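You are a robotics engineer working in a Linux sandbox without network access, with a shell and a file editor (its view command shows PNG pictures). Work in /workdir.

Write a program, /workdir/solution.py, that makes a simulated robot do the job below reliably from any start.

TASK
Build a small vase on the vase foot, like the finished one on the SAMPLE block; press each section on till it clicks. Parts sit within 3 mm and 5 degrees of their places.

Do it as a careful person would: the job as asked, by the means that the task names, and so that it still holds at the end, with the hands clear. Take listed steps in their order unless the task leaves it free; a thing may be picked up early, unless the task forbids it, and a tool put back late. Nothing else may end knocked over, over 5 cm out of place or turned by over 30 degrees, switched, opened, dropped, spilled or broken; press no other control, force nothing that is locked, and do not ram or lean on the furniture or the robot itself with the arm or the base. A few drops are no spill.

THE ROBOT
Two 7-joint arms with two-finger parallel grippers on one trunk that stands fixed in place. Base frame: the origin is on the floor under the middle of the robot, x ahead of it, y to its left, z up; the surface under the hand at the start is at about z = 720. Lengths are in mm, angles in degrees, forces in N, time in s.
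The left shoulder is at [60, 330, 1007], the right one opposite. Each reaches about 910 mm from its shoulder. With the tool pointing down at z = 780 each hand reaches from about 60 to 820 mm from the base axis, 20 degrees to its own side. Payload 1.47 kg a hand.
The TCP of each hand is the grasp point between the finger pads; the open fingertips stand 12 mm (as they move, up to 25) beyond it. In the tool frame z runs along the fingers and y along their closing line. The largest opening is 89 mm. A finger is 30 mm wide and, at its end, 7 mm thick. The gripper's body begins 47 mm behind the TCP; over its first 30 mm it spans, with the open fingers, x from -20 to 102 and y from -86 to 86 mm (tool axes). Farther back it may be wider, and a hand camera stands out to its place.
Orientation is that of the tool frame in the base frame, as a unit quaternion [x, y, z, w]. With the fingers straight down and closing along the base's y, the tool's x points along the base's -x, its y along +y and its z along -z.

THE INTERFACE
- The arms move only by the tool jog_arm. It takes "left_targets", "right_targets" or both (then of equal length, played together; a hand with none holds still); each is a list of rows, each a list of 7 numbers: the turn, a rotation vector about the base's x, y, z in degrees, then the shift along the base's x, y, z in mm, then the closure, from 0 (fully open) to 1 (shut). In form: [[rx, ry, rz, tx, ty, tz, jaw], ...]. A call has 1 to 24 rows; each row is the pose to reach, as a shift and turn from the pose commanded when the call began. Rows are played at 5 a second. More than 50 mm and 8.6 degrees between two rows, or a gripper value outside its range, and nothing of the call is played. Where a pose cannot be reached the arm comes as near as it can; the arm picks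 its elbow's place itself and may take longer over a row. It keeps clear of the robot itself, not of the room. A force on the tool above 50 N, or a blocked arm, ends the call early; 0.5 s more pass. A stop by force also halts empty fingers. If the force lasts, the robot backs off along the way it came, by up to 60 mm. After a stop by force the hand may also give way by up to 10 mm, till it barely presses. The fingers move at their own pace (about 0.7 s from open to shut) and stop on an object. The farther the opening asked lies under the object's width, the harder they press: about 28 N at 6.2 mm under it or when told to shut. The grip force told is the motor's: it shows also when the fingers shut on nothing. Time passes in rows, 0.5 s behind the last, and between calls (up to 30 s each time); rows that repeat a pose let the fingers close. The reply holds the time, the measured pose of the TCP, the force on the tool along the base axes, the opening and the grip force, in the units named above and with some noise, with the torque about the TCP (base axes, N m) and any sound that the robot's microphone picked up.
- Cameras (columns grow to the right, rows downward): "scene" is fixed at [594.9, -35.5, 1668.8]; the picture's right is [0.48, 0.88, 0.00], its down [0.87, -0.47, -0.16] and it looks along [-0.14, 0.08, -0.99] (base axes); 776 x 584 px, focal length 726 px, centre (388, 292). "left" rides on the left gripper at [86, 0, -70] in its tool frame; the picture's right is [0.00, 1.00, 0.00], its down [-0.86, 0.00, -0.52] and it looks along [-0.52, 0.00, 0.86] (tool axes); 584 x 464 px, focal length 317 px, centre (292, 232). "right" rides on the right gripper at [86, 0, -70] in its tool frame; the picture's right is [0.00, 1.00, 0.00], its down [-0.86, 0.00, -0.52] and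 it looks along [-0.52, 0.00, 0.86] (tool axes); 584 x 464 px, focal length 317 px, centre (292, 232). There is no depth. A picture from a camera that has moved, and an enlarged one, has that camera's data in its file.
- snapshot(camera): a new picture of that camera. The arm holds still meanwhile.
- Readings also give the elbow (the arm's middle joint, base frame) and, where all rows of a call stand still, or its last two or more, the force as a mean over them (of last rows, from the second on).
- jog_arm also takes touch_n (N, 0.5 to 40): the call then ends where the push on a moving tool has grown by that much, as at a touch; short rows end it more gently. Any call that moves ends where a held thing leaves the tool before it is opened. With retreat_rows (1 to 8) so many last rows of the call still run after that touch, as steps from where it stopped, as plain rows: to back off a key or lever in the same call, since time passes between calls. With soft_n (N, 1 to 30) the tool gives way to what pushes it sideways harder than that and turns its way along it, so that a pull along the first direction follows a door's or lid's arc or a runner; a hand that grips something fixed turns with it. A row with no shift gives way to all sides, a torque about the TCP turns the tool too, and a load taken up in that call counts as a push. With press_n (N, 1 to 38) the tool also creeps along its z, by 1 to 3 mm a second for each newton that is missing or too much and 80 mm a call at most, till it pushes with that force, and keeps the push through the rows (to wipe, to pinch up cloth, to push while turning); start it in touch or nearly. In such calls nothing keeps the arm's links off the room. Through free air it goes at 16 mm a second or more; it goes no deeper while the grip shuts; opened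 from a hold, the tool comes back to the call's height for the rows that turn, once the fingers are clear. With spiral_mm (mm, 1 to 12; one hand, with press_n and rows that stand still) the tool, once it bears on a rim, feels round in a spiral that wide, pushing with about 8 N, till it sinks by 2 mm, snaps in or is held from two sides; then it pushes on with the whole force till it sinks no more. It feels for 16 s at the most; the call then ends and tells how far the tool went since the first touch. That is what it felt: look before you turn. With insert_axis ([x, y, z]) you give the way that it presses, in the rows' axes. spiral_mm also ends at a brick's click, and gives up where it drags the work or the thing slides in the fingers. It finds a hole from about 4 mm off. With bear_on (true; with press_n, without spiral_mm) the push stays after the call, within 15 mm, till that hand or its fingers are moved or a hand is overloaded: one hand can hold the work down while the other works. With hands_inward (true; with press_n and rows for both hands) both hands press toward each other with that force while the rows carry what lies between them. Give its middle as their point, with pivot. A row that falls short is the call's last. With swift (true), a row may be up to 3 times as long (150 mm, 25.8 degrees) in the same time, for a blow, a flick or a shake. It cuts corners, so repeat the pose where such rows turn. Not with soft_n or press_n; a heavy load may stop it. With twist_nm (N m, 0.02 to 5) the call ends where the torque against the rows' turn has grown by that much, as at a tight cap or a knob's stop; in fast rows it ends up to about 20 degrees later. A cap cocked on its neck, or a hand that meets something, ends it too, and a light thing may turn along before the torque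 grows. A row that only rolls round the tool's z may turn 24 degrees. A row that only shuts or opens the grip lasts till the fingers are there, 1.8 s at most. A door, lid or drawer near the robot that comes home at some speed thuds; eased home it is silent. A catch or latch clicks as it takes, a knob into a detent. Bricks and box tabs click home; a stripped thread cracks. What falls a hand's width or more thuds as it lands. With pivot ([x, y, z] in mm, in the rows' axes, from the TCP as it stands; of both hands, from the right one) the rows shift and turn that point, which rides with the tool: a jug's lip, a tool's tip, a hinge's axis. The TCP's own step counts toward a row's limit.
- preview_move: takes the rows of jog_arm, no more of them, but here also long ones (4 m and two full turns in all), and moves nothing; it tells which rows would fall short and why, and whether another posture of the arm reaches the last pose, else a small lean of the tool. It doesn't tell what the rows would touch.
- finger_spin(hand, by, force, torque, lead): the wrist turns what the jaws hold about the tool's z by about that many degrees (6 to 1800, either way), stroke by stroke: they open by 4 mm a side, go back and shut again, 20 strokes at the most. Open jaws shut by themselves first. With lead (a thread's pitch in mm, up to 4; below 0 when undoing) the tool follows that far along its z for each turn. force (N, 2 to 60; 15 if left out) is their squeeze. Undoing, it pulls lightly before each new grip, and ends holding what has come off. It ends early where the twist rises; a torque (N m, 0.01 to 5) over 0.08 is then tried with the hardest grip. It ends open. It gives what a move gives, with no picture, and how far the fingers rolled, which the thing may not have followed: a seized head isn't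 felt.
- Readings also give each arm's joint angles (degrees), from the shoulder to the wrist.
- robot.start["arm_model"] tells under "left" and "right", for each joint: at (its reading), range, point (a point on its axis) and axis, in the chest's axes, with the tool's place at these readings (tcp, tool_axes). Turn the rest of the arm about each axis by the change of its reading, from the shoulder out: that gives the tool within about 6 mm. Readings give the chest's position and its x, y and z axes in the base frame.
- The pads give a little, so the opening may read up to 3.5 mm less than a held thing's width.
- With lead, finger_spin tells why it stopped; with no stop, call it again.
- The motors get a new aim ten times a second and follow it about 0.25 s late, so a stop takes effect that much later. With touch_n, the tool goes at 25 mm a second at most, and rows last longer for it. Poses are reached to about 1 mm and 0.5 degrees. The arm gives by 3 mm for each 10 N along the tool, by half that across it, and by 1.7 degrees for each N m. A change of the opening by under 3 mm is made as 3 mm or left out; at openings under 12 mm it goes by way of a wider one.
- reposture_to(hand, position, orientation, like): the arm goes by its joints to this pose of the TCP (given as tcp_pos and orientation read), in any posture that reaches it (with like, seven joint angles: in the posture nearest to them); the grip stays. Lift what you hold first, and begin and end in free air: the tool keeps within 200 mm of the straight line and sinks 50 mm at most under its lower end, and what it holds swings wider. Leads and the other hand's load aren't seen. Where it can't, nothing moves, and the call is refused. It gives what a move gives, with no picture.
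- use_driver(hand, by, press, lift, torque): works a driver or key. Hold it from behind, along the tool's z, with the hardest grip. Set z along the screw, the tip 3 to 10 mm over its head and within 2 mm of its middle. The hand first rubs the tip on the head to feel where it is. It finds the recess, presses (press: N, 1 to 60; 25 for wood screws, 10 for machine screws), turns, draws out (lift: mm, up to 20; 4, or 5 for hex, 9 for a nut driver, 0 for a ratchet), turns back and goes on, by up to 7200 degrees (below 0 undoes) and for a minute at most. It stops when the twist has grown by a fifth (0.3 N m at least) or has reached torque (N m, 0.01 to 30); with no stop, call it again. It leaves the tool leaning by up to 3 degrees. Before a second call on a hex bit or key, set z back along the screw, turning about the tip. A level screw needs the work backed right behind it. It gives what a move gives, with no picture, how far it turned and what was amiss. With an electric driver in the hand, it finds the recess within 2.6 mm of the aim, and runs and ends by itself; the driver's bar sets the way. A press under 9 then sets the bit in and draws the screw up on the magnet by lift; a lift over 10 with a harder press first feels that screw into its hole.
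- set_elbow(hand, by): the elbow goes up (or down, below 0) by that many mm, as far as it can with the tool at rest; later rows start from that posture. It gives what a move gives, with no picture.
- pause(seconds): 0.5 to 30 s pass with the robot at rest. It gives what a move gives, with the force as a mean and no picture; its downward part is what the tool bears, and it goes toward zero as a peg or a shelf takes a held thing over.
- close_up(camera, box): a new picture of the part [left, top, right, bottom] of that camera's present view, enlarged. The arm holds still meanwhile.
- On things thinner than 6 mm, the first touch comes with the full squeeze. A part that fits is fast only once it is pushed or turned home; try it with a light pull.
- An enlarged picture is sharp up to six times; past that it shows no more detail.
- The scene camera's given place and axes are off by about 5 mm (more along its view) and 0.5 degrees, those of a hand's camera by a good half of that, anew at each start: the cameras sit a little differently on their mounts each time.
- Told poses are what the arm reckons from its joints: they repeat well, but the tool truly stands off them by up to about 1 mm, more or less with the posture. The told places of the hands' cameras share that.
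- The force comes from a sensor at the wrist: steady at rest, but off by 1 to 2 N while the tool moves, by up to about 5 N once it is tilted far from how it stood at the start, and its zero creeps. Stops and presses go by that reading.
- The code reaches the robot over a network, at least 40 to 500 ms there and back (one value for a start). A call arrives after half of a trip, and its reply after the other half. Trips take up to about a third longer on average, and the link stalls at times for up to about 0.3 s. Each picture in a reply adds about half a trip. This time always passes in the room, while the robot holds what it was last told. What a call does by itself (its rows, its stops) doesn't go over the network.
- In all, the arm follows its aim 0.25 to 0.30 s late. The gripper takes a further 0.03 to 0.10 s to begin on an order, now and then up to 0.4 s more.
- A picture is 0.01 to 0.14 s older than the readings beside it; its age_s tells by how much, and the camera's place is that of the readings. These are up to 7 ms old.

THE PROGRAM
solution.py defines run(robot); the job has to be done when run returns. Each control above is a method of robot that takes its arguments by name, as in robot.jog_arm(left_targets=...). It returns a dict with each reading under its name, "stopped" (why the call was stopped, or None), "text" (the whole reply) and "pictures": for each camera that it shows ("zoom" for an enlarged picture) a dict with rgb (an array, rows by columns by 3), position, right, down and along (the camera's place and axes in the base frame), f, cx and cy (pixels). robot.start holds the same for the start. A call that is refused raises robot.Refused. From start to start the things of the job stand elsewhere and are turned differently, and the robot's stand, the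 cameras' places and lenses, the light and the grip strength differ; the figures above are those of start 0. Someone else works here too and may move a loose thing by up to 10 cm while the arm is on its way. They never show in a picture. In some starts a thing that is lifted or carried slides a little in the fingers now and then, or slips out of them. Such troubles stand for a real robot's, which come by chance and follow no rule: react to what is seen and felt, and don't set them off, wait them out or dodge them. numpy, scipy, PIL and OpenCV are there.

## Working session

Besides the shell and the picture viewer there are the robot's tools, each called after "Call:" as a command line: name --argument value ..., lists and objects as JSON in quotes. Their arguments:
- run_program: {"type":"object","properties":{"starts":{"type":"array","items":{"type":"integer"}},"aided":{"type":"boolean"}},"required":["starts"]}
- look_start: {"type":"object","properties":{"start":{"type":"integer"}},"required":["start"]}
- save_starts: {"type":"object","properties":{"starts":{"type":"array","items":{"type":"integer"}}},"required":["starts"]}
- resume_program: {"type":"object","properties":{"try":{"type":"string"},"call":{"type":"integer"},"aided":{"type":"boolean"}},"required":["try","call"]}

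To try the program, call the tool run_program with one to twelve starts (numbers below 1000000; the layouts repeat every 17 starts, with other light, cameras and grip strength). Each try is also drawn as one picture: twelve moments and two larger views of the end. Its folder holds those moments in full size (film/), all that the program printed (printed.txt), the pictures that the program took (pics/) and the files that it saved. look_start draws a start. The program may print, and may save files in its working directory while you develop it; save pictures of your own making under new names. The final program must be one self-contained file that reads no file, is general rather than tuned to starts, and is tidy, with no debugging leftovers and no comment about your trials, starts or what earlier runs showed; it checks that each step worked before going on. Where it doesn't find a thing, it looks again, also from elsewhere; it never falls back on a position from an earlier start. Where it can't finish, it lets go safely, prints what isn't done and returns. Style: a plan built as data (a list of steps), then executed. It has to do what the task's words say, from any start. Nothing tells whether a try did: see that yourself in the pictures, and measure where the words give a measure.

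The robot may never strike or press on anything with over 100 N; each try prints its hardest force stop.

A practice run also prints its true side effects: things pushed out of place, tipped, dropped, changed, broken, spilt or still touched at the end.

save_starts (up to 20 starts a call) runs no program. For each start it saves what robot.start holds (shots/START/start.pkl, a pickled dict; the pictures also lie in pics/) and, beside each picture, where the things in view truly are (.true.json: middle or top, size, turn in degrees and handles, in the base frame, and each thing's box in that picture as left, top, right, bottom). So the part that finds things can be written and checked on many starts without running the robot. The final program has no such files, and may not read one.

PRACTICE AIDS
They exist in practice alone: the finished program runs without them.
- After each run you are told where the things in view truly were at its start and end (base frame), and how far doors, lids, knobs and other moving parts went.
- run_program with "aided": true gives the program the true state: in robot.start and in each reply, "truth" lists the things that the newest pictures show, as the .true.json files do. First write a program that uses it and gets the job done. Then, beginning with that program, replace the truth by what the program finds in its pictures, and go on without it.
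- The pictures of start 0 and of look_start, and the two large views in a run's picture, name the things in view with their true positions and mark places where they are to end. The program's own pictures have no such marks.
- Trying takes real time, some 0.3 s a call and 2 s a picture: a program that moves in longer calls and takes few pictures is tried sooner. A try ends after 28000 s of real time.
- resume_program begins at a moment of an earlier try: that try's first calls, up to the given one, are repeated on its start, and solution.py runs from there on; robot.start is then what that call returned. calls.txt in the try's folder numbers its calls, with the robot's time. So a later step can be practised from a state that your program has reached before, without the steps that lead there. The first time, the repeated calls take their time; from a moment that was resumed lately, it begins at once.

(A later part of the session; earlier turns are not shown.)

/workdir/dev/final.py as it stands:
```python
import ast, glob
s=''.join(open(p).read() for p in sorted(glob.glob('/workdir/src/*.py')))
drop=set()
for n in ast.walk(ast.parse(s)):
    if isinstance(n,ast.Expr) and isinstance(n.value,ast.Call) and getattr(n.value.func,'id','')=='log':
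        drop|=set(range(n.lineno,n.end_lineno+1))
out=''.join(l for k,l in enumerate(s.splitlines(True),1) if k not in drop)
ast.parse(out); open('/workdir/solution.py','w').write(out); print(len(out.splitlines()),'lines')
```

Call:
resume_program --try "048_start145" --call 574

```text
start 145: the program ran to its end; ended at 1874 s after 280 calls; force stops 0; side effects: bud throat on the floor; picture: runs/049_start145/film.png
truly, at the start (base frame, mm): vase foot middle [560.0, -169.0, 737.0], turned 64.0 degrees; lower belly cup middle [635.0, -223.0, 736.0], turned -128.0 degrees; belly ring middle [667.0, 65.0, 736.0], turned 99.0 degrees; shoulder ring middle [433.0, -228.0, 736.0], turned -126.0 degrees; neck cone middle [811.0, 123.0, 740.0], turned -115.0 degrees; neck collar middle [562.0, -35.0, 733.0], turned -37.0 degrees; neck bead middle [716.0, -25.0, 733.0], turned -144.0 degrees; throat tube middle [719.0, -97.0, 730.0], turned -10.0 degrees; fluted mouth middle [765.0, 201.0, 734.0], turned 27.0 degrees; small sample vase middle [785.0, -120.0, 857.0], turned -135.0 degrees
truly, at the end (base frame, mm): vase foot middle [561.0, -169.0, 737.0], turned 65.0 degrees; lower belly cup middle [562.0, -169.0, 763.0], turned -118.0 degrees; belly ring middle [562.0, -169.0, 786.0], turned 93.0 degrees; shoulder ring middle [562.0, -169.0, 810.0], turned -122.0 degrees; neck cone middle [562.0, -169.0, 838.0], turned -129.0 degrees; neck collar middle [562.0, -169.0, 864.0], turned -52.0 degrees; neck bead middle [893.0, -479.0, 733.0], turned 88.0 degrees; throat tube middle [352.0, -838.0, 11.0], turned -35.0 degrees; fluted mouth middle [765.0, 201.0, 734.0], turned 27.0 degrees
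put on the throat tube: as it was
put on the throat tube: the left hand stopped short: out of reach
put on the throat tube: the vase is not where it seemed to be
put on the throat tube: the vase is not where it seemed to be
put on the throat tube: the vase is not where it seemed to be
put on the throat tube: the vase is not where it seemed to be
put on the throat tube: the vase is not where it seemed to be
put on the throat tube: the vase is not where it seemed to be
```

```bash
cd /workdir && cp v/final_c.py solution.py; grep -vE '  press|   found|    rival' runs/049_start145/log.txt | cut -c1-300 | head -90
```

```text
[0s c9] state None [ 773.04 -114.47  748.  ] ['fluted mouth']
[0s c9] held [ 610.   -130.4   973.9     6.42   75.61] [ 621.25 -127.07  955.09] 9.09 [ 68.5  78.9 -44.2  26.  145.7 -56.2 -90.4]
[0s c9] ===== put on the throat tube 0
put on the throat tube: as it was
[0s c9] ===== put on the throat tube 1
[0s c9] recover 0.0 [ 610.  -130.4  973.9] [ 621.25 -127.07  955.09]
[1346s c10] set down [619.78   8.8  746.23 -14.68   0.  ]
    !! c11 OOR  -5.5, 22.9, 155.9, -62.8, -125.5] left_elbow: [264.0, 119.9, 1058.0] left hand out of reach, approached as far as the arm can: row 7 (row 7: the arm is stretched; short by 19.0 mm and 7.0 degrees) right_tcp_pos: [119.9, -639.7, 1100.2] right_orientation: [0.7 [617.1, -64.1, 894.2] [4
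put on the throat tube: the left hand stopped short: out of reach
[1361s c13] ===== put on the throat tube 2
[1361s c13] recover 0.0 [ 119.8  640.  1100.7] [ 114.97  625.33 1084.79]
[1363s c14] set down [619.78   8.8  746.23 -14.68   0.  ]
[1375s c16] elbow 85.59 [620.   9. 776. -15.   0.] [  5.  53.  36.  79. -34.  58.  33.]
[1382s c18] put [-0.48  0.2  -2.03] [-0.3 -1.1  0.4] stopped in row 19 (left hand): the force on the tool changed by as much as was asked; the commanded pose now lies on the row's line, as far along as the tool got
[1391s c24]    stack 0.26
[1391s c30]    search throat tube [((0.34), ([ 532., -217.,  735.]), 0), ((0.26), ([ 872., -472.,  736.]), 8), ((0.26), ([ 871., -469.,  736.]), 170), ((0.29), ([ 532., -214.,  735.]), 180)]
[1391s c30] survey ['vase'] {'fluted mouth': (([744., 198., 734.]), 0), 'throat tube': (([ 532., -217.,  735.]), 0)} [ 562. -169.  720.]
[1437s c32] elbow 1.16 [ 621.  -68. 1080.   25.   25.] [23.  9.  2. 97. -0. 50. -0.]
[1437s c32] lookout right [ 621.91  -67.98 1080.     25.     25.  ]
[1437s c38] choose 17.45 ('right', ([ 535.24, -222.89,  772.53,  118.41,   44.  ])) 14.95 None
[1446s c40] elbow 0.97 [ 560. -166. 1005.   18.    0.] [19. 10. -1. 99.  1. 71. -0.]
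[1446s c41] sight neck bead [ 563.44 -165.88  721.51] [0.41 0.29 1.51] 0.21 [] cover 0.75 #1
put on the throat tube: the vase is not where it seemed to be
[1446s c41] ===== put on the throat tube 3
[1452s c45]    stack 0.26
[1452s c50] survey ['vase'] {'fluted mouth': (([744., 198., 734.]), 0), 'throat tube': (([ 532., -218.,  735.]), 0)} [ 563.04 -166.17  720.  ]
[1468s c52] elbow 1.82 [ 622.  -68. 1080.   25.   25.] [23.  9.  2. 97. -0. 50.  0.]
[1468s c52] lookout right [ 621.91  -67.98 1080.     25.     25.  ]
[1475s c58] elbow 23.19 [ 478. -293. 1080.    5.   25.] [ 14. -31.  -7. 136.  -6.  50.   4.]
[1475s c58] lookout right [ 478.4  -293.39 1080.      5.     25.  ]
[1490s c67] elbow 1.73 [ 622.   69. 1080.  -25.   25.] [23.  9.  2. 97. -1. 50.  1.]
[1490s c67] lookout left [ 621.91   67.98 1080.    -25.     25.  ]
[1506s c76] elbow 4.28 [ 357.  -32. 1080.   45.   25.] [ 44. -31.   1. 136.   1.  50.  -1.]
[1506s c76] lookout right [ 356.98  -33.02 1080.     45.     25.  ]
[1506s c80] choose 15.89 ('right', ([ 535.37, -223.97,  772.53,  118.28,   44.  ])) 13.39 None
[1513s c82] elbow 7.6 [ 561. -166. 1004.   18.   -0.] [ 28.  10. -11.  99.   2.  72.  -1.]
[1513s c83] sight neck bead [ 563.99 -166.15  721.43] [ 0.67 -0.28  1.43] 0.21 [] cover 0.74 #2
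put on the throat tube: the vase is not where it seemed to be
[1513s c83] ===== put on the throat tube 4
[1519s c87]    stack 0.25
[1519s c92] survey ['vase'] {'fluted mouth': (([744., 198., 734.]), 0), 'throat tube': (([ 532., -218.,  735.]), 0)} [ 563.33 -165.87  720.  ]
[1535s c94] elbow 1.83 [ 621.  -68. 1080.   25.   25.] [23.  9.  2. 97. -0. 50.  0.]
[1535s c94] lookout right [ 621.91  -67.98 1080.     25.     25.  ]
[1542s c100] elbow 22.17 [ 479. -293. 1080.    5.   25.] [ 14. -31.  -7. 136.  -6.  50.   4.]
[1542s c100] lookout right [ 478.4  -293.39 1080.      5.     25.  ]
[1557s c109] elbow 1.27 [ 622.   68. 1079.  -25.   25.] [22.  8.  3. 97. -1. 49.  0.]
[1557s c109] lookout left [ 621.91   67.98 1080.    -25.     25.  ]
[1572s c117] elbow 3.73 [ 357.  -33. 1080.   45.   25.] [ 44. -31.   1. 136.   1.  50.  -1.]
[1572s c117] lookout right [ 356.98  -33.02 1080.     45.     25.  ]
[1585s c124] elbow 5.51 [ 357.   33. 1080.  -45.   25.] [ 43. -31.   2. 136.   1.  50.  -1.]
[1585s c124] lookout left [ 356.98   33.02 1080.    -45.     25.  ]
[1597s c130] elbow 0.19 [ 670. -438. 1080.  -10.   25.] [-10.   9.   0.  97.  -0.  50.  -0.]
[1597s c130] lookout right [ 670.58 -437.66 1080.    -10.     25.  ]
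[1606s c138] elbow 32.32 [ 404. -571. 1080.  -35.   25.] [-23. -31. -10. 136.  -8.  50.   6.]
[1606s c138] lookout right [ 404.04 -570.9  1080.    -35.     25.  ]
[1616s c144] elbow 1.03 [ 478.  294. 1081.   -5.   25.] [  4. -31.   0. 136.   0.  50.  -0.]
[1616s c144] lookout left [ 478.4   293.39 1080.     -5.     25.  ]
[1620s c147] elbow 4.86 [ 670.  438. 1080.   10.   25.] [-3.  9. -8. 97.  2. 49. -2.]
[1620s c147] lookout left [ 670.58  437.66 1080.     10.     25.  ]
[1624s c150] elbow 49.58 [ 404.  570. 1080.   35.   25.] [-16. -32. -15. 136. -13.  51.  10.]
[1624s c150] lookout left [ 404.04  570.9  1080.     35.     25.  ]
[1624s c153] choose 18.89 ('right', ([ 535.37, -223.96,  772.53,  118.28,   44.  ])) 16.39 None
[1637s c158] elbow 0.27 [ 561. -167. 1005.   18.    0.] [18. 10.  0. 99.  0. 71.  0.]
[1637s c159] sight neck bead [ 563.76 -166.04  721.92] [ 0.44 -0.17  1.92] 0.21 [] cover 0.75 #3
put on the throat tube: the vase is not where it seemed to be
[1637s c159] ===== put on the throat tube 5
[1643s c163]    stack 0.25
[1643s c168] survey ['vase'] {'fluted mouth': (([744., 198., 734.]), 0), 'throat tube': (([ 532., -218.,  735.]), 0)} [ 563.33 -165.87  720.  ]
[1660s c170] elbow 0.75 [ 622.  -67. 1080.   25.   25.] [24.  9.  1. 97. -0. 50. -0.]
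[1660s c170] lookout right [ 621.91  -67.98 1080.     25.     25.  ]
[1668s c177] elbow 19.97 [ 479. -292. 1081.    5.   25.] [ 13. -31.  -6. 136.  -5.  50.   4.]
[1668s c177] lookout right [ 478.4  -293.39 1080.      5.     25.  ]
[1685s c187] elbow 1.13 [ 622.   67. 1080.  -25.   25.] [24.  9.  2. 97. -1. 49.  1.]
[1685s c187] lookout left [ 621.91   67.98 1080.    -25.     25.  ]
[1700s c196] elbow 2.8 [ 357.  -34. 1080.   45.   25.] [ 44. -31.   1. 136.   1.  50.  -1.]
[1700s c196] lookout right [ 356.98  -33.02 1080.     45.     25.  ]
[1712s c202] elbow 6.86 [ 357.   33. 1081.  -45.   25.] [ 42. -31.   2. 136.   2.  50.  -2.]
[1712s c202] lookout left [ 356.98   33.02 1080.    -45.     25.  ]
[1723s c208] elbow 1.13 [ 670. -438. 1080.  -10.   25.] [-11.   9.   1.  97.  -0.  50.   0.]
[1723s c208] lookout right [ 670.58 -437.66 1080.    -10.     25.  ]
[1731s c215] elbow 30.84 [ 404. -571. 1080.  -35.   25.] [-23. -31. -10. 136.  -8.  50.   6.]
[1731s c215] lookout right [ 404.04 -570.9  1080.    -35.     25.  ]
[1741s c221] elbow 2.63 [ 478.  294. 1079.   -5.   25.] [  4. -31.   1. 136.   1.  50.  -1.]
[1741s c221] lookout left [ 478.4   293.39 1080.     -5.     25.  ]
[1745s c224] elbow 4.07 [ 670.  439. 1079.   10.   25.] [-4.  9. -7. 97.  1. 49. -1.]
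[1745s c224] lookout left [ 670.58  437.66 1080.     10.     25.  ]
[1749s c227] elbow 46.16 [ 404.  572. 1080.   35.   25.] [-17. -32. -14. 136. -12.  51.   9.]
[1749s c227] lookout left [ 404.04  570.9  1080.     35.     25.  ]
[1749s c230] choose 22.0 ('left', ([ 528.72, -218.2 ,  773.09,   -4.26,   36.  ])) 19.5 None
[1757s c232] elbow 6.45 [742. 197. 860. -11.  -0.] [ 9. 54.  4. 53. -3. 73.  1.]
```

View /workdir/runs/049_start145/film.png

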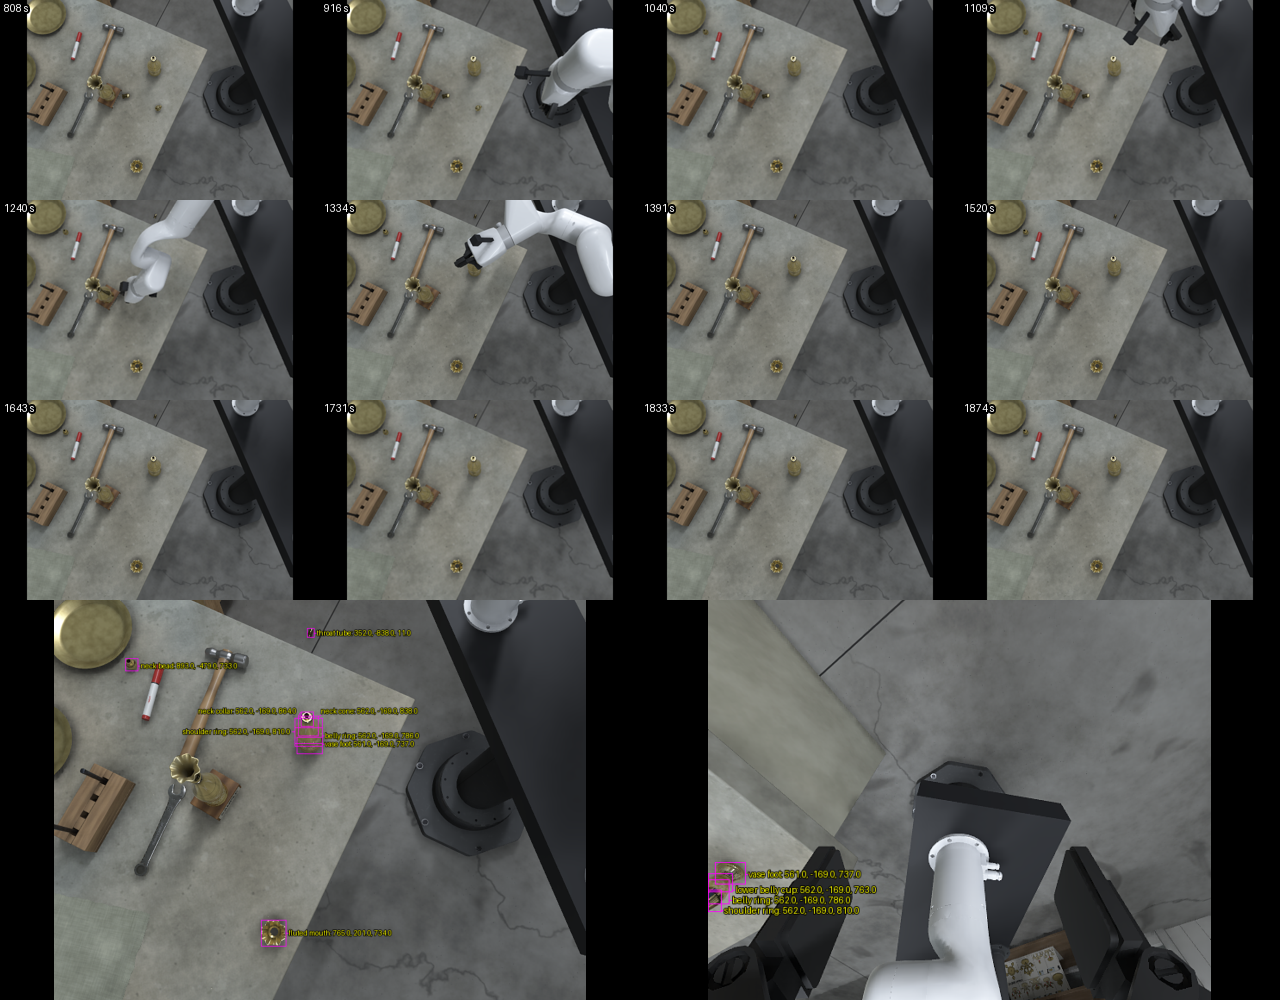

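```bash
cd /workdir && cp -r src v/src_2215 && python3 dev/final.py && cp solution.py v/final_d.py && awk 'length>120' solution.py; grep -n ' log(\|set_built' solution.py; diff v/final_c.py solution.py
```

```text
2152 lines
1290,1293c1290,1293
<     def jog(self, rows, **options):
<         """Plays rows of (turn, shift); tells whether they ran to their end."""
<         jaw = float(np.clip(1 - self.asked_opening / MAX_OPENING, 0, 1))
<         targets = [[*map(float, row), jaw] for row in rows]
---
>     def jog(self, rows, openings=(), **options):
>         """Plays rows of (turn, shift), the first ones with openings of their own; tells whether they ran to the end."""
>         openings = np.r_[openings, [self.asked_opening] * (len(rows) - len(openings))]
>         targets = np.column_stack([rows, np.clip(1 - openings / MAX_OPENING, 0, 1)]).tolist()
1317a1318,1322
>     def shut_on(self, width):
>         """Closes the fingers slowly on a thing of that width, then squeezes it; tells whether nothing stopped them."""
>         self.asked_opening = 0
>         return self.jog([[0] * 6] * 7, np.linspace(self.opening, width - 3, 5)[1:])
> 
1490c1495,1496
<         unsure = any(abs(shape.settles_to(min(elevation + error, 90))[0] - rest[0]) > 45 for error in (-6, 6))
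---
>         unsure = any(abs(shape.settles_to(min(start + error, 90))[0] - rest[0]) > 12
>                      for start in (elevation, rest[0]) for error in (-6, 6))
1906,1908c1912,1913
<         if arrived:
<             arm.set_opening(0)
<         if not arrived or not grip.width - (3.2 if grip.style == SPIGOT else 6) < arm.opening < grip.span + 1.5:
---
>         shut = arrived and arm.shut_on(grip.width)
>         if not shut or not grip.width - (3.2 if grip.style == SPIGOT else 6) < arm.opening < grip.span + 1.5:
1999a2005
>         yaw = best_yaw(arm.side, arm.held, arm.opening, seat, bench.obstacles())[1]
2005d2010
<             yaw = best_yaw(arm.side, arm.held, arm.opening, seat, bench.obstacles())[1]
2062c2067
<         """Empties both hands gently and lifts them clear."""
---
>         """Empties both hands gently and lifts them clear; an arm that cannot reach the table is first unwound."""
2067c2072,2073
<                 if arm.grips:
---
>             if arm.grips:
>                 try:
2069,2070c2075,2079
<                 else:
<                     self.bench.doubt(arm.load)
---
>                 except OutOfReach:
>                     self.park(arm)
>                     raise
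>             elif arm.held:
>                 self.bench.doubt(arm.load)
```

Call:
run_program --starts '[169,170,171,172,173,174,175,176,177,178,179,180]'

```text
start 169: the program ran to its end; ended at 718 s after 375 calls; force stops 0; side effects: none; picture: runs/050_start169/film.png
truly, at the start (base frame, mm): vase foot middle [688.0, -162.0, 737.0], turned 80.0 degrees; lower belly cup middle [598.0, -8.0, 736.0], turned 16.0 degrees; belly ring middle [629.0, 140.0, 736.0], turned -88.0 degrees; shoulder ring middle [564.0, -98.0, 736.0], turned 65.0 degrees; neck cone middle [515.0, -20.0, 740.0], turned -85.0 degrees; neck collar middle [451.0, -134.0, 733.0], turned -166.0 degrees; neck bead middle [476.0, 91.0, 733.0], turned 156.0 degrees; throat tube middle [541.0, 65.0, 730.0], turned -107.0 degrees; fluted mouth middle [398.0, -30.0, 734.0], turned 36.0 degrees; small sample vase middle [690.0, 20.0, 857.0], turned -90.0 degrees; hammer middle [810.0, -130.0, 736.0], turned -82.0 degrees; sample block middle [690.0, 20.0, 734.0], turned -90.0 degrees
truly, at the end (base frame, mm): vase foot middle [690.0, -162.0, 737.0], turned 80.0 degrees; lower belly cup middle [690.0, -162.0, 762.0], turned 51.0 degrees; belly ring middle [690.0, -162.0, 785.0], turned -142.0 degrees; shoulder ring middle [690.0, -162.0, 809.0], turned 57.0 degrees; neck cone middle [690.0, -162.0, 837.0], turned -105.0 degrees; neck collar middle [690.0, -162.0, 863.0], turned -179.0 degrees; neck bead middle [690.0, -162.0, 880.0], turned 125.0 degrees; throat tube middle [690.0, -162.0, 901.0], turned -105.0 degrees; fluted mouth middle [690.0, -162.0, 922.0], turned -21.0 degrees
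put on the lower belly cup: the right hand stopped short: stopped in row 5 (right hand): the held thing left the tool; the commanded pose is now the measured one
The vase is built; every section clicked.

start 170: the program ran to its end; ended at 598 s after 372 calls; force stops 0; side effects: none; picture: runs/050_start170/film.png
truly, at the start (base frame, mm): vase foot middle [553.0, -65.0, 737.0], turned -129.0 degrees; lower belly cup middle [339.0, -127.0, 736.0], turned 4.0 degrees; belly ring middle [644.0, 28.0, 736.0], turned -171.0 degrees; shoulder ring middle [443.0, -190.0, 736.0], turned -16.0 degrees; neck cone middle [759.0, 55.0, 740.0], turned 25.0 degrees; neck collar middle [546.0, -196.0, 733.0], turned -120.0 degrees; neck bead middle [567.0, 176.0, 733.0], turned -70.0 degrees; throat tube middle [532.0, 6.0, 730.0], turned 103.0 degrees; fluted mouth middle [531.0, 85.0, 734.0], turned 49.0 degrees; small sample vase middle [679.0, -85.0, 857.0], turned -135.0 degrees; sample block middle [679.0, -85.0, 734.0], turned -135.0 degrees; hammer middle [658.0, -276.0, 736.0], turned -127.0 degrees
truly, at the end (base frame, mm): vase foot middle [555.0, -67.0, 737.0], turned -128.0 degrees; lower belly cup middle [555.0, -67.0, 762.0], turned 10.0 degrees; belly ring middle [555.0, -67.0, 785.0], turned 165.0 degrees; shoulder ring middle [555.0, -67.0, 809.0], turned -15.0 degrees; neck cone middle [555.0, -67.0, 837.0], turned -122.0 degrees; neck collar middle [555.0, -67.0, 863.0], turned -113.0 degrees; neck bead middle [555.0, -67.0, 880.0], turned -90.0 degrees; throat tube middle [555.0, -67.0, 901.0], turned -31.0 degrees; fluted mouth middle [555.0, -67.0, 922.0], turned 36.0 degrees
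put on the neck cone: the left hand stopped short: stopped in row 13 (left hand): the held thing left the tool; the commanded pose is now the measured one
The vase is built; every section clicked.

start 171: the program ran to its end; ended at 631 s after 361 calls; force stops 0; side effects: none; picture: runs/050_start171/film.png
truly, at the start (base frame, mm): vase foot middle [412.0, 36.0, 737.0], turned -112.0 degrees; lower belly cup middle [290.0, 116.0, 736.0], turned -180.0 degrees; belly ring middle [366.0, 360.0, 736.0], turned 153.0 degrees; shoulder ring middle [297.0, 193.0, 736.0], turned -99.0 degrees; neck cone middle [252.0, 425.0, 740.0], turned -164.0 degrees; neck collar middle [449.0, 238.0, 733.0], turned -135.0 degrees; neck bead middle [366.0, 490.0, 733.0], turned -58.0 degrees; throat tube middle [243.0, 44.0, 730.0], turned -143.0 degrees; fluted mouth middle [439.0, 563.0, 734.0], turned -18.0 degrees; small sample vase middle [490.0, 320.0, 857.0], turned -90.0 degrees; spanner middle [570.0, 450.0, 725.0], turned -85.0 degrees; sample block middle [490.0, 320.0, 734.0], turned -90.0 degrees; dot punch middle [714.0, 530.0, 789.0], turned -90.0 degrees; ring punch middle [714.0, 410.0, 790.0], turned -90.0 degrees; punch block middle [710.0, 470.0, 746.0], turned -90.0 degrees; hammer middle [610.0, 170.0, 736.0], turned -82.0 degrees
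truly, at the end (base frame, mm): vase foot middle [413.0, 36.0, 737.0], turned -113.0 degrees; lower belly cup middle [413.0, 36.0, 762.0], turned 162.0 degrees; belly ring middle [413.0, 36.0, 785.0], turned -168.0 degrees; shoulder ring middle [413.0, 36.0, 809.0], turned -119.0 degrees; neck cone middle [413.0, 36.0, 837.0], turned -179.0 degrees; neck collar middle [413.0, 36.0, 863.0], turned 154.0 degrees; neck bead middle [413.0, 36.0, 880.0], turned -126.0 degrees; throat tube middle [413.0, 36.0, 901.0], turned -44.0 degrees; fluted mouth middle [413.0, 36.0, 922.0], turned -89.0 degrees
The vase is built; every section clicked.

start 172: the program ran to its end; ended at 714 s after 365 calls; force stops 0; side effects: none; picture: runs/050_start172/film.png
truly, at the start (base frame, mm): vase foot middle [485.0, -61.0, 737.0], turned 30.0 degrees; lower belly cup middle [583.0, -160.0, 736.0], turned 98.0 degrees; belly ring middle [613.0, 96.0, 736.0], turned -83.0 degrees; shoulder ring middle [440.0, -169.0, 736.0], turned 152.0 degrees; neck cone middle [667.0, -53.0, 740.0], turned -171.0 degrees; neck collar middle [570.0, -280.0, 733.0], turned -34.0 degrees; neck bead middle [732.0, 97.0, 733.0], turned -103.0 degrees; throat tube middle [577.0, -24.0, 730.0], turned 88.0 degrees; fluted mouth middle [699.0, 44.0, 734.0], turned -132.0 degrees; small sample vase middle [750.0, -85.0, 857.0], turned -135.0 degrees; hammer middle [728.0, -276.0, 736.0], turned -127.0 degrees
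truly, at the end (base frame, mm): vase foot middle [486.0, -62.0, 737.0], turned 30.0 degrees; lower belly cup middle [486.0, -62.0, 762.0], turned 110.0 degrees; belly ring middle [486.0, -62.0, 785.0], turned -148.0 degrees; shoulder ring middle [486.0, -62.0, 809.0], turned 163.0 degrees; neck cone middle [486.0, -62.0, 837.0], turned -163.0 degrees; neck collar middle [486.0, -62.0, 863.0], turned -9.0 degrees; neck bead middle [486.0, -62.0, 880.0], turned -156.0 degrees; throat tube middle [486.0, -62.0, 901.0], turned 32.0 degrees; fluted mouth middle [486.0, -62.0, 922.0], turned -151.0 degrees
The vase is built; every section clicked.

start 173: the program ran to its end; ended at 1664 s after 681 calls; force stops 0; side effects: none; picture: runs/050_start173/film.png
truly, at the start (base frame, mm): vase foot middle [335.0, 202.0, 737.0], turned 174.0 degrees; lower belly cup middle [343.0, 101.0, 736.0], turned -47.0 degrees; belly ring middle [324.0, 584.0, 736.0], turned 140.0 degrees; shoulder ring middle [434.0, 189.0, 736.0], turned 170.0 degrees; neck cone middle [314.0, 297.0, 740.0], turned -105.0 degrees; neck collar middle [393.0, 416.0, 733.0], turned -98.0 degrees; neck bead middle [344.0, 505.0, 733.0], turned -21.0 degrees; throat tube middle [420.0, 272.0, 730.0], turned 46.0 degrees; fluted mouth middle [301.0, 387.0, 734.0], turned -40.0 degrees; small sample vase middle [490.0, 370.0, 857.0], turned -90.0 degrees; sample block middle [490.0, 370.0, 734.0], turned -90.0 degrees; hammer middle [610.0, 220.0, 736.0], turned -82.0 degrees; spanner middle [570.0, 500.0, 725.0], turned -85.0 degrees; ring punch middle [714.0, 460.0, 790.0], turned -90.0 degrees
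truly, at the end (base frame, mm): vase foot middle [336.0, 202.0, 737.0], turned 174.0 degrees; lower belly cup middle [336.0, 202.0, 762.0], turned -11.0 degrees; belly ring middle [336.0, 202.0, 785.0], turned 72.0 degrees; shoulder ring middle [336.0, 202.0, 809.0], turned -164.0 degrees; neck cone middle [336.0, 202.0, 837.0], turned 174.0 degrees; neck collar middle [336.0, 202.0, 863.0], turned -136.0 degrees; neck bead middle [336.0, 202.0, 880.0], turned -97.0 degrees; throat tube middle [336.0, 202.0, 901.0], turned 139.0 degrees; fluted mouth middle [301.0, 387.0, 734.0], turned -40.0 degrees
put on the shoulder ring: the shoulder ring is not where it seemed to be
put on the neck collar: the neck collar is not where it seemed to be
put on the neck collar: the neck collar is not where it seemed to be
put on the neck collar: the neck collar is not where it seemed to be
put on the neck collar: the neck collar is not where it seemed to be
put on the fluted mouth: the fluted mouth is not where it seemed to be
put on the fluted mouth: the fluted mouth is not where it seemed to be
put on the fluted mouth: the fluted mouth is not where it seemed to be
put on the fluted mouth: the fluted mouth is not where it seemed to be
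put on the fluted mouth: the fluted mouth is not where it seemed to be
put on the fluted mouth: the fluted mouth is not where it seemed to be
put on the fluted mouth: the fluted mouth is not where it seemed to be
put on the fluted mouth: the fluted mouth is not where it seemed to be
Not done: put on the fluted mouth; press home the fluted mouth

start 174: the program ran to its end; ended at 895 s after 450 calls; force stops 0; side effects: bud throat is still touched; picture: runs/050_start174/film.png
truly, at the start (base frame, mm): vase foot middle [757.0, -33.0, 737.0], turned 9.0 degrees; lower belly cup middle [492.0, -58.0, 736.0], turned -94.0 degrees; belly ring middle [678.0, 86.0, 736.0], turned -113.0 degrees; shoulder ring middle [482.0, -200.0, 736.0], turned 47.0 degrees; neck cone middle [561.0, 9.0, 740.0], turned 38.0 degrees; neck collar middle [467.0, -333.0, 733.0], turned -33.0 degrees; neck bead middle [638.0, -74.0, 733.0], turned -166.0 degrees; throat tube middle [542.0, -144.0, 730.0], turned 96.0 degrees; fluted mouth middle [586.0, -193.0, 734.0], turned -58.0 degrees; small sample vase middle [714.0, -191.0, 857.0], turned -135.0 degrees; sample block middle [714.0, -191.0, 734.0], turned -135.0 degrees
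truly, at the end (base frame, mm): vase foot middle [756.0, -33.0, 737.0], turned 10.0 degrees; lower belly cup middle [756.0, -33.0, 762.0], turned -23.0 degrees; belly ring middle [756.0, -33.0, 785.0], turned -123.0 degrees; shoulder ring middle [756.0, -33.0, 809.0], turned -22.0 degrees; neck cone middle [756.0, -33.0, 837.0], turned -48.0 degrees; neck collar middle [756.0, -33.0, 863.0], turned 35.0 degrees; neck bead middle [756.0, -33.0, 880.0], turned -108.0 degrees; throat tube middle [115.0, 614.0, 1083.0], turned -27.0 degrees; fluted mouth middle [586.0, -193.0, 734.0], turned -58.0 degrees
put on the lower belly cup: the lower belly cup is not where it seemed to be
put on the throat tube: the left hand stopped short: out of reach
put on the throat tube: the left hand stopped short: out of reach
put on the throat tube: the left hand stopped short: out of reach
put on the throat tube: the left hand stopped short: out of reach
put on the throat tube: the left hand stopped short: out of reach
put on the throat tube: the left hand stopped short: out of reach
put on the throat tube: the left hand stopped short: out of reach
put on the throat tube: the left hand stopped short: out of reach
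take the hands clear: the left hand stopped short: out of reach
take the hands clear: the left hand stopped short: out of reach
take the hands clear: the left hand stopped short: out of reach
take the hands clear: the left hand stopped short: out of reach
take the hands clear: the left hand stopped short: out of reach
take the hands clear: the left hand stopped short: out of reach
take the hands clear: the left hand stopped short: out of reach
take the hands clear: the left hand stopped short: out of reach
Not done: put on the throat tube; press home the throat tube; put on the fluted mouth; press home the fluted mouth; take the hands clear

start 175: the program ran to its end; ended at 1066 s after 480 calls; force stops 0; side effects: none; picture: runs/050_start175/film.png
truly, at the start (base frame, mm): vase foot middle [524.0, -66.0, 737.0], turned -9.0 degrees; lower belly cup middle [429.0, -19.0, 736.0], turned 154.0 degrees; belly ring middle [591.0, 114.0, 736.0], turned -34.0 degrees; shoulder ring middle [452.0, -182.0, 736.0], turned 52.0 degrees; neck cone middle [716.0, 323.0, 740.0], turned 52.0 degrees; neck collar middle [598.0, 29.0, 733.0], turned 58.0 degrees; neck bead middle [484.0, 189.0, 733.0], turned -151.0 degrees; throat tube middle [404.0, -93.0, 730.0], turned -158.0 degrees; fluted mouth middle [501.0, 67.0, 734.0], turned 109.0 degrees; small sample vase middle [679.0, -14.0, 857.0], turned -135.0 degrees; hammer middle [658.0, -205.0, 736.0], turned -127.0 degrees; sample block middle [679.0, -14.0, 734.0], turned -135.0 degrees
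truly, at the end (base frame, mm): vase foot middle [525.0, -65.0, 737.0], turned -9.0 degrees; lower belly cup middle [525.0, -65.0, 762.0], turned 143.0 degrees; belly ring middle [525.0, -65.0, 785.0], turned -62.0 degrees; shoulder ring middle [525.0, -65.0, 809.0], turned 64.0 degrees; neck cone middle [525.0, -65.0, 837.0], turned 169.0 degrees; neck collar middle [525.0, -65.0, 863.0], turned 72.0 degrees; neck bead middle [525.0, -65.0, 880.0], turned -6.0 degrees; throat tube middle [525.0, -65.0, 901.0], turned -115.0 degrees; fluted mouth middle [525.0, -65.0, 922.0], turned 102.0 degrees
put on the belly ring: the belly ring is not where it seemed to be
put on the neck cone: the left hand stopped short: stopped in row 7 (left hand): the held thing left the tool; the commanded pose is now the measured one
put on the neck bead: the right hand stopped short: stopped in row 5 (right hand): the held thing left the tool; the commanded pose is now the measured one
put on the neck bead: the left hand stopped short: stopped in row 5 (left hand): the held thing left the tool; the commanded pose is now the measured one
The vase is built; every section clicked.

start 176: the program ran to its end; ended at 872 s after 465 calls; force stops 0; side effects: none; picture: runs/050_start176/film.png
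truly, at the start (base frame, mm): vase foot middle [353.0, -83.0, 737.0], turned 153.0 degrees; lower belly cup middle [465.0, -168.0, 736.0], turned 175.0 degrees; belly ring middle [645.0, 16.0, 736.0], turned -139.0 degrees; shoulder ring middle [515.0, -247.0, 736.0], turned -31.0 degrees; neck cone middle [724.0, 96.0, 740.0], turned 9.0 degrees; neck collar middle [430.0, -279.0, 733.0], turned -180.0 degrees; neck bead middle [589.0, -146.0, 733.0], turned -64.0 degrees; throat tube middle [374.0, -207.0, 730.0], turned -157.0 degrees; fluted mouth middle [742.0, -39.0, 734.0], turned 73.0 degrees; small sample vase middle [679.0, -155.0, 857.0], turned -135.0 degrees; sample block middle [679.0, -155.0, 734.0], turned -135.0 degrees; hammer middle [658.0, -346.0, 736.0], turned -127.0 degrees
truly, at the end (base frame, mm): vase foot middle [353.0, -85.0, 737.0], turned 151.0 degrees; lower belly cup middle [353.0, -85.0, 761.0], turned 170.0 degrees; belly ring middle [353.0, -85.0, 785.0], turned 149.0 degrees; shoulder ring middle [353.0, -85.0, 809.0], turned -4.0 degrees; neck cone middle [353.0, -85.0, 837.0], turned 10.0 degrees; neck collar middle [353.0, -85.0, 862.0], turned 176.0 degrees; neck bead middle [353.0, -85.0, 880.0], turned -66.0 degrees; throat tube middle [353.0, -85.0, 900.0], turned 35.0 degrees; fluted mouth middle [353.0, -85.0, 922.0], turned 122.0 degrees
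put on the belly ring: the belly ring is not where it seemed to be
put on the neck cone: the left hand stopped short: stopped in row 4 (left hand): the held thing left the tool; the commanded pose is now the measured one
put on the neck cone: the vase is not where it seemed to be
The vase is built; every section clicked.

start 177: the program ran to its end; ended at 707 s after 428 calls; force stops 0; side effects: none; picture: runs/050_start177/film.png
truly, at the start (base frame, mm): vase foot middle [568.0, -88.0, 737.0], turned -39.0 degrees; lower belly cup middle [483.0, -32.0, 736.0], turned -119.0 degrees; belly ring middle [638.0, -16.0, 736.0], turned 128.0 degrees; shoulder ring middle [596.0, -209.0, 736.0], turned -46.0 degrees; neck cone middle [663.0, 112.0, 740.0], turned -8.0 degrees; neck collar middle [551.0, 77.0, 733.0], turned -117.0 degrees; neck bead middle [750.0, 92.0, 733.0], turned -29.0 degrees; throat tube middle [642.0, -105.0, 730.0], turned 131.0 degrees; fluted mouth middle [757.0, 258.0, 734.0], turned 177.0 degrees; hammer middle [764.0, -240.0, 736.0], turned -127.0 degrees; small sample vase middle [785.0, -49.0, 857.0], turned -135.0 degrees; sample block middle [785.0, -49.0, 734.0], turned -135.0 degrees
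truly, at the end (base frame, mm): vase foot middle [568.0, -88.0, 737.0], turned -38.0 degrees; lower belly cup middle [568.0, -88.0, 762.0], turned -115.0 degrees; belly ring middle [568.0, -88.0, 785.0], turned 119.0 degrees; shoulder ring middle [568.0, -88.0, 809.0], turned -3.0 degrees; neck cone middle [568.0, -88.0, 837.0], turned -27.0 degrees; neck collar middle [568.0, -88.0, 863.0], turned -132.0 degrees; neck bead middle [568.0, -88.0, 880.0], turned -81.0 degrees; throat tube middle [568.0, -88.0, 901.0], turned -162.0 degrees; fluted mouth middle [568.0, -88.0, 922.0], turned 144.0 degrees
put on the belly ring: the belly ring is not where it seemed to be
put on the throat tube: the right hand stopped short: stopped in row 5 (right hand): the held thing left the tool; the commanded pose is now the measured one
The vase is built; every section clicked.

start 178: the program ran to its end; ended at 1527 s after 514 calls; force stops 0; side effects: bud belly on the floor; picture: runs/050_start178/film.png
truly, at the start (base frame, mm): vase foot middle [550.0, 45.0, 737.0], turned -157.0 degrees; lower belly cup middle [396.0, -5.0, 736.0], turned 92.0 degrees; belly ring middle [642.0, 156.0, 736.0], turned -24.0 degrees; shoulder ring middle [393.0, -171.0, 736.0], turned 90.0 degrees; neck cone middle [469.0, 86.0, 740.0], turned -91.0 degrees; neck collar middle [550.0, -153.0, 733.0], turned -135.0 degrees; neck bead middle [589.0, -40.0, 733.0], turned -29.0 degrees; throat tube middle [411.0, -82.0, 730.0], turned 105.0 degrees; fluted mouth middle [521.0, 167.0, 734.0], turned -123.0 degrees; small sample vase middle [714.0, -49.0, 857.0], turned -135.0 degrees
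truly, at the end (base frame, mm): vase foot middle [542.0, 30.0, 737.0], turned -149.0 degrees; lower belly cup middle [542.0, 30.0, 762.0], turned 115.0 degrees; shoulder ring middle [393.0, -171.0, 736.0], turned 90.0 degrees; neck cone middle [469.0, 86.0, 740.0], turned -91.0 degrees; neck collar middle [550.0, -153.0, 733.0], turned -135.0 degrees; neck bead middle [589.0, -40.0, 733.0], turned -29.0 degrees; throat tube middle [398.0, -131.0, 730.0], turned 70.0 degrees; fluted mouth middle [521.0, 167.0, 734.0], turned -123.0 degrees
truly, parts that move: vice screw bar turns from 0 (shut) to 200 (open) degrees: 0 at the start, 0 to 0 on the way, 0 at the end
put on the belly ring: the left hand stopped short: stopped in row 5 (left hand): the held thing left the tool; the commanded pose is now the measured one
put on the belly ring: the right hand stopped short: stopped in row 6 (right hand): the held thing left the tool; the commanded pose is now the measured one
put on the belly ring: the right hand stopped short: stopped in row 8 (right hand): the held thing left the tool; the commanded pose is now the measured one
put on the belly ring: the belly ring is not where it seemed to be
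put on the belly ring: the belly ring is nowhere to be seen
put on the belly ring: the belly ring is not where it seemed to be
put on the belly ring: the belly ring is nowhere to be seen
put on the belly ring: the belly ring is not where it seemed to be
Not done: put on the belly ring; press home the belly ring; put on the shoulder ring; press home the shoulder ring; put on the neck cone; press home the neck cone; put on the neck collar; press home the neck collar; put on the neck bead; press home the neck bead; put on the throat tube; press home the throat tube; put on the fluted mouth; press home the fluted mouth

start 179: the program ran to its end; ended at 714 s after 433 calls; force stops 0; side effects: none; picture: runs/050_start179/film.png
truly, at the start (base frame, mm): vase foot middle [560.0, -169.0, 737.0], turned 64.0 degrees; lower belly cup middle [635.0, -223.0, 736.0], turned -128.0 degrees; belly ring middle [667.0, 65.0, 736.0], turned 99.0 degrees; shoulder ring middle [433.0, -227.0, 736.0], turned -126.0 degrees; neck cone middle [811.0, 123.0, 740.0], turned -115.0 degrees; neck collar middle [562.0, -35.0, 733.0], turned -37.0 degrees; neck bead middle [716.0, -25.0, 733.0], turned -144.0 degrees; throat tube middle [719.0, -97.0, 730.0], turned -10.0 degrees; fluted mouth middle [765.0, 201.0, 734.0], turned 27.0 degrees; small sample vase middle [785.0, -120.0, 857.0], turned -135.0 degrees; hammer middle [764.0, -311.0, 736.0], turned -127.0 degrees
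truly, at the end (base frame, mm): vase foot middle [561.0, -169.0, 737.0], turned 64.0 degrees; lower belly cup middle [561.0, -169.0, 762.0], turned -119.0 degrees; belly ring middle [561.0, -169.0, 785.0], turned 24.0 degrees; shoulder ring middle [561.0, -169.0, 809.0], turned -115.0 degrees; neck cone middle [561.0, -169.0, 837.0], turned -129.0 degrees; neck collar middle [561.0, -169.0, 863.0], turned -50.0 degrees; neck bead middle [561.0, -169.0, 880.0], turned -137.0 degrees; throat tube middle [561.0, -169.0, 901.0], turned 107.0 degrees; fluted mouth middle [561.0, -169.0, 922.0], turned -7.0 degrees
put on the lower belly cup: the right camera has too few views of the shoulder ring that agree
The vase is built; every section clicked.

start 180: the program ran to its end; ended at 619 s after 351 calls; force stops 0; side effects: none; picture: runs/050_start180/film.png
truly, at the start (base frame, mm): vase foot middle [528.0, -54.0, 737.0], turned -5.0 degrees; lower belly cup middle [344.0, -85.0, 736.0], turned -12.0 degrees; belly ring middle [782.0, 123.0, 736.0], turned -133.0 degrees; shoulder ring middle [651.0, 13.0, 736.0], turned -109.0 degrees; neck cone middle [697.0, 157.0, 740.0], turned -43.0 degrees; neck collar middle [463.0, -240.0, 733.0], turned -81.0 degrees; neck bead middle [495.0, 35.0, 733.0], turned -89.0 degrees; throat tube middle [459.0, -107.0, 730.0], turned 91.0 degrees; fluted mouth middle [580.0, 163.0, 734.0], turned -9.0 degrees; small sample vase middle [714.0, -49.0, 857.0], turned -135.0 degrees; hammer middle [693.0, -240.0, 736.0], turned -127.0 degrees; sample block middle [714.0, -49.0, 734.0], turned -135.0 degrees
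truly, at the end (base frame, mm): vase foot middle [529.0, -55.0, 737.0], turned -4.0 degrees; lower belly cup middle [529.0, -55.0, 762.0], turned 6.0 degrees; belly ring middle [529.0, -55.0, 785.0], turned -111.0 degrees; shoulder ring middle [529.0, -55.0, 809.0], turned -149.0 degrees; neck cone middle [529.0, -55.0, 837.0], turned -67.0 degrees; neck collar middle [529.0, -55.0, 863.0], turned -65.0 degrees; neck bead middle [529.0, -55.0, 880.0], turned 159.0 degrees; throat tube middle [529.0, -55.0, 901.0], turned 39.0 degrees; fluted mouth middle [529.0, -55.0, 922.0], turned -31.0 degrees
The vase is built; every section clicked.
```

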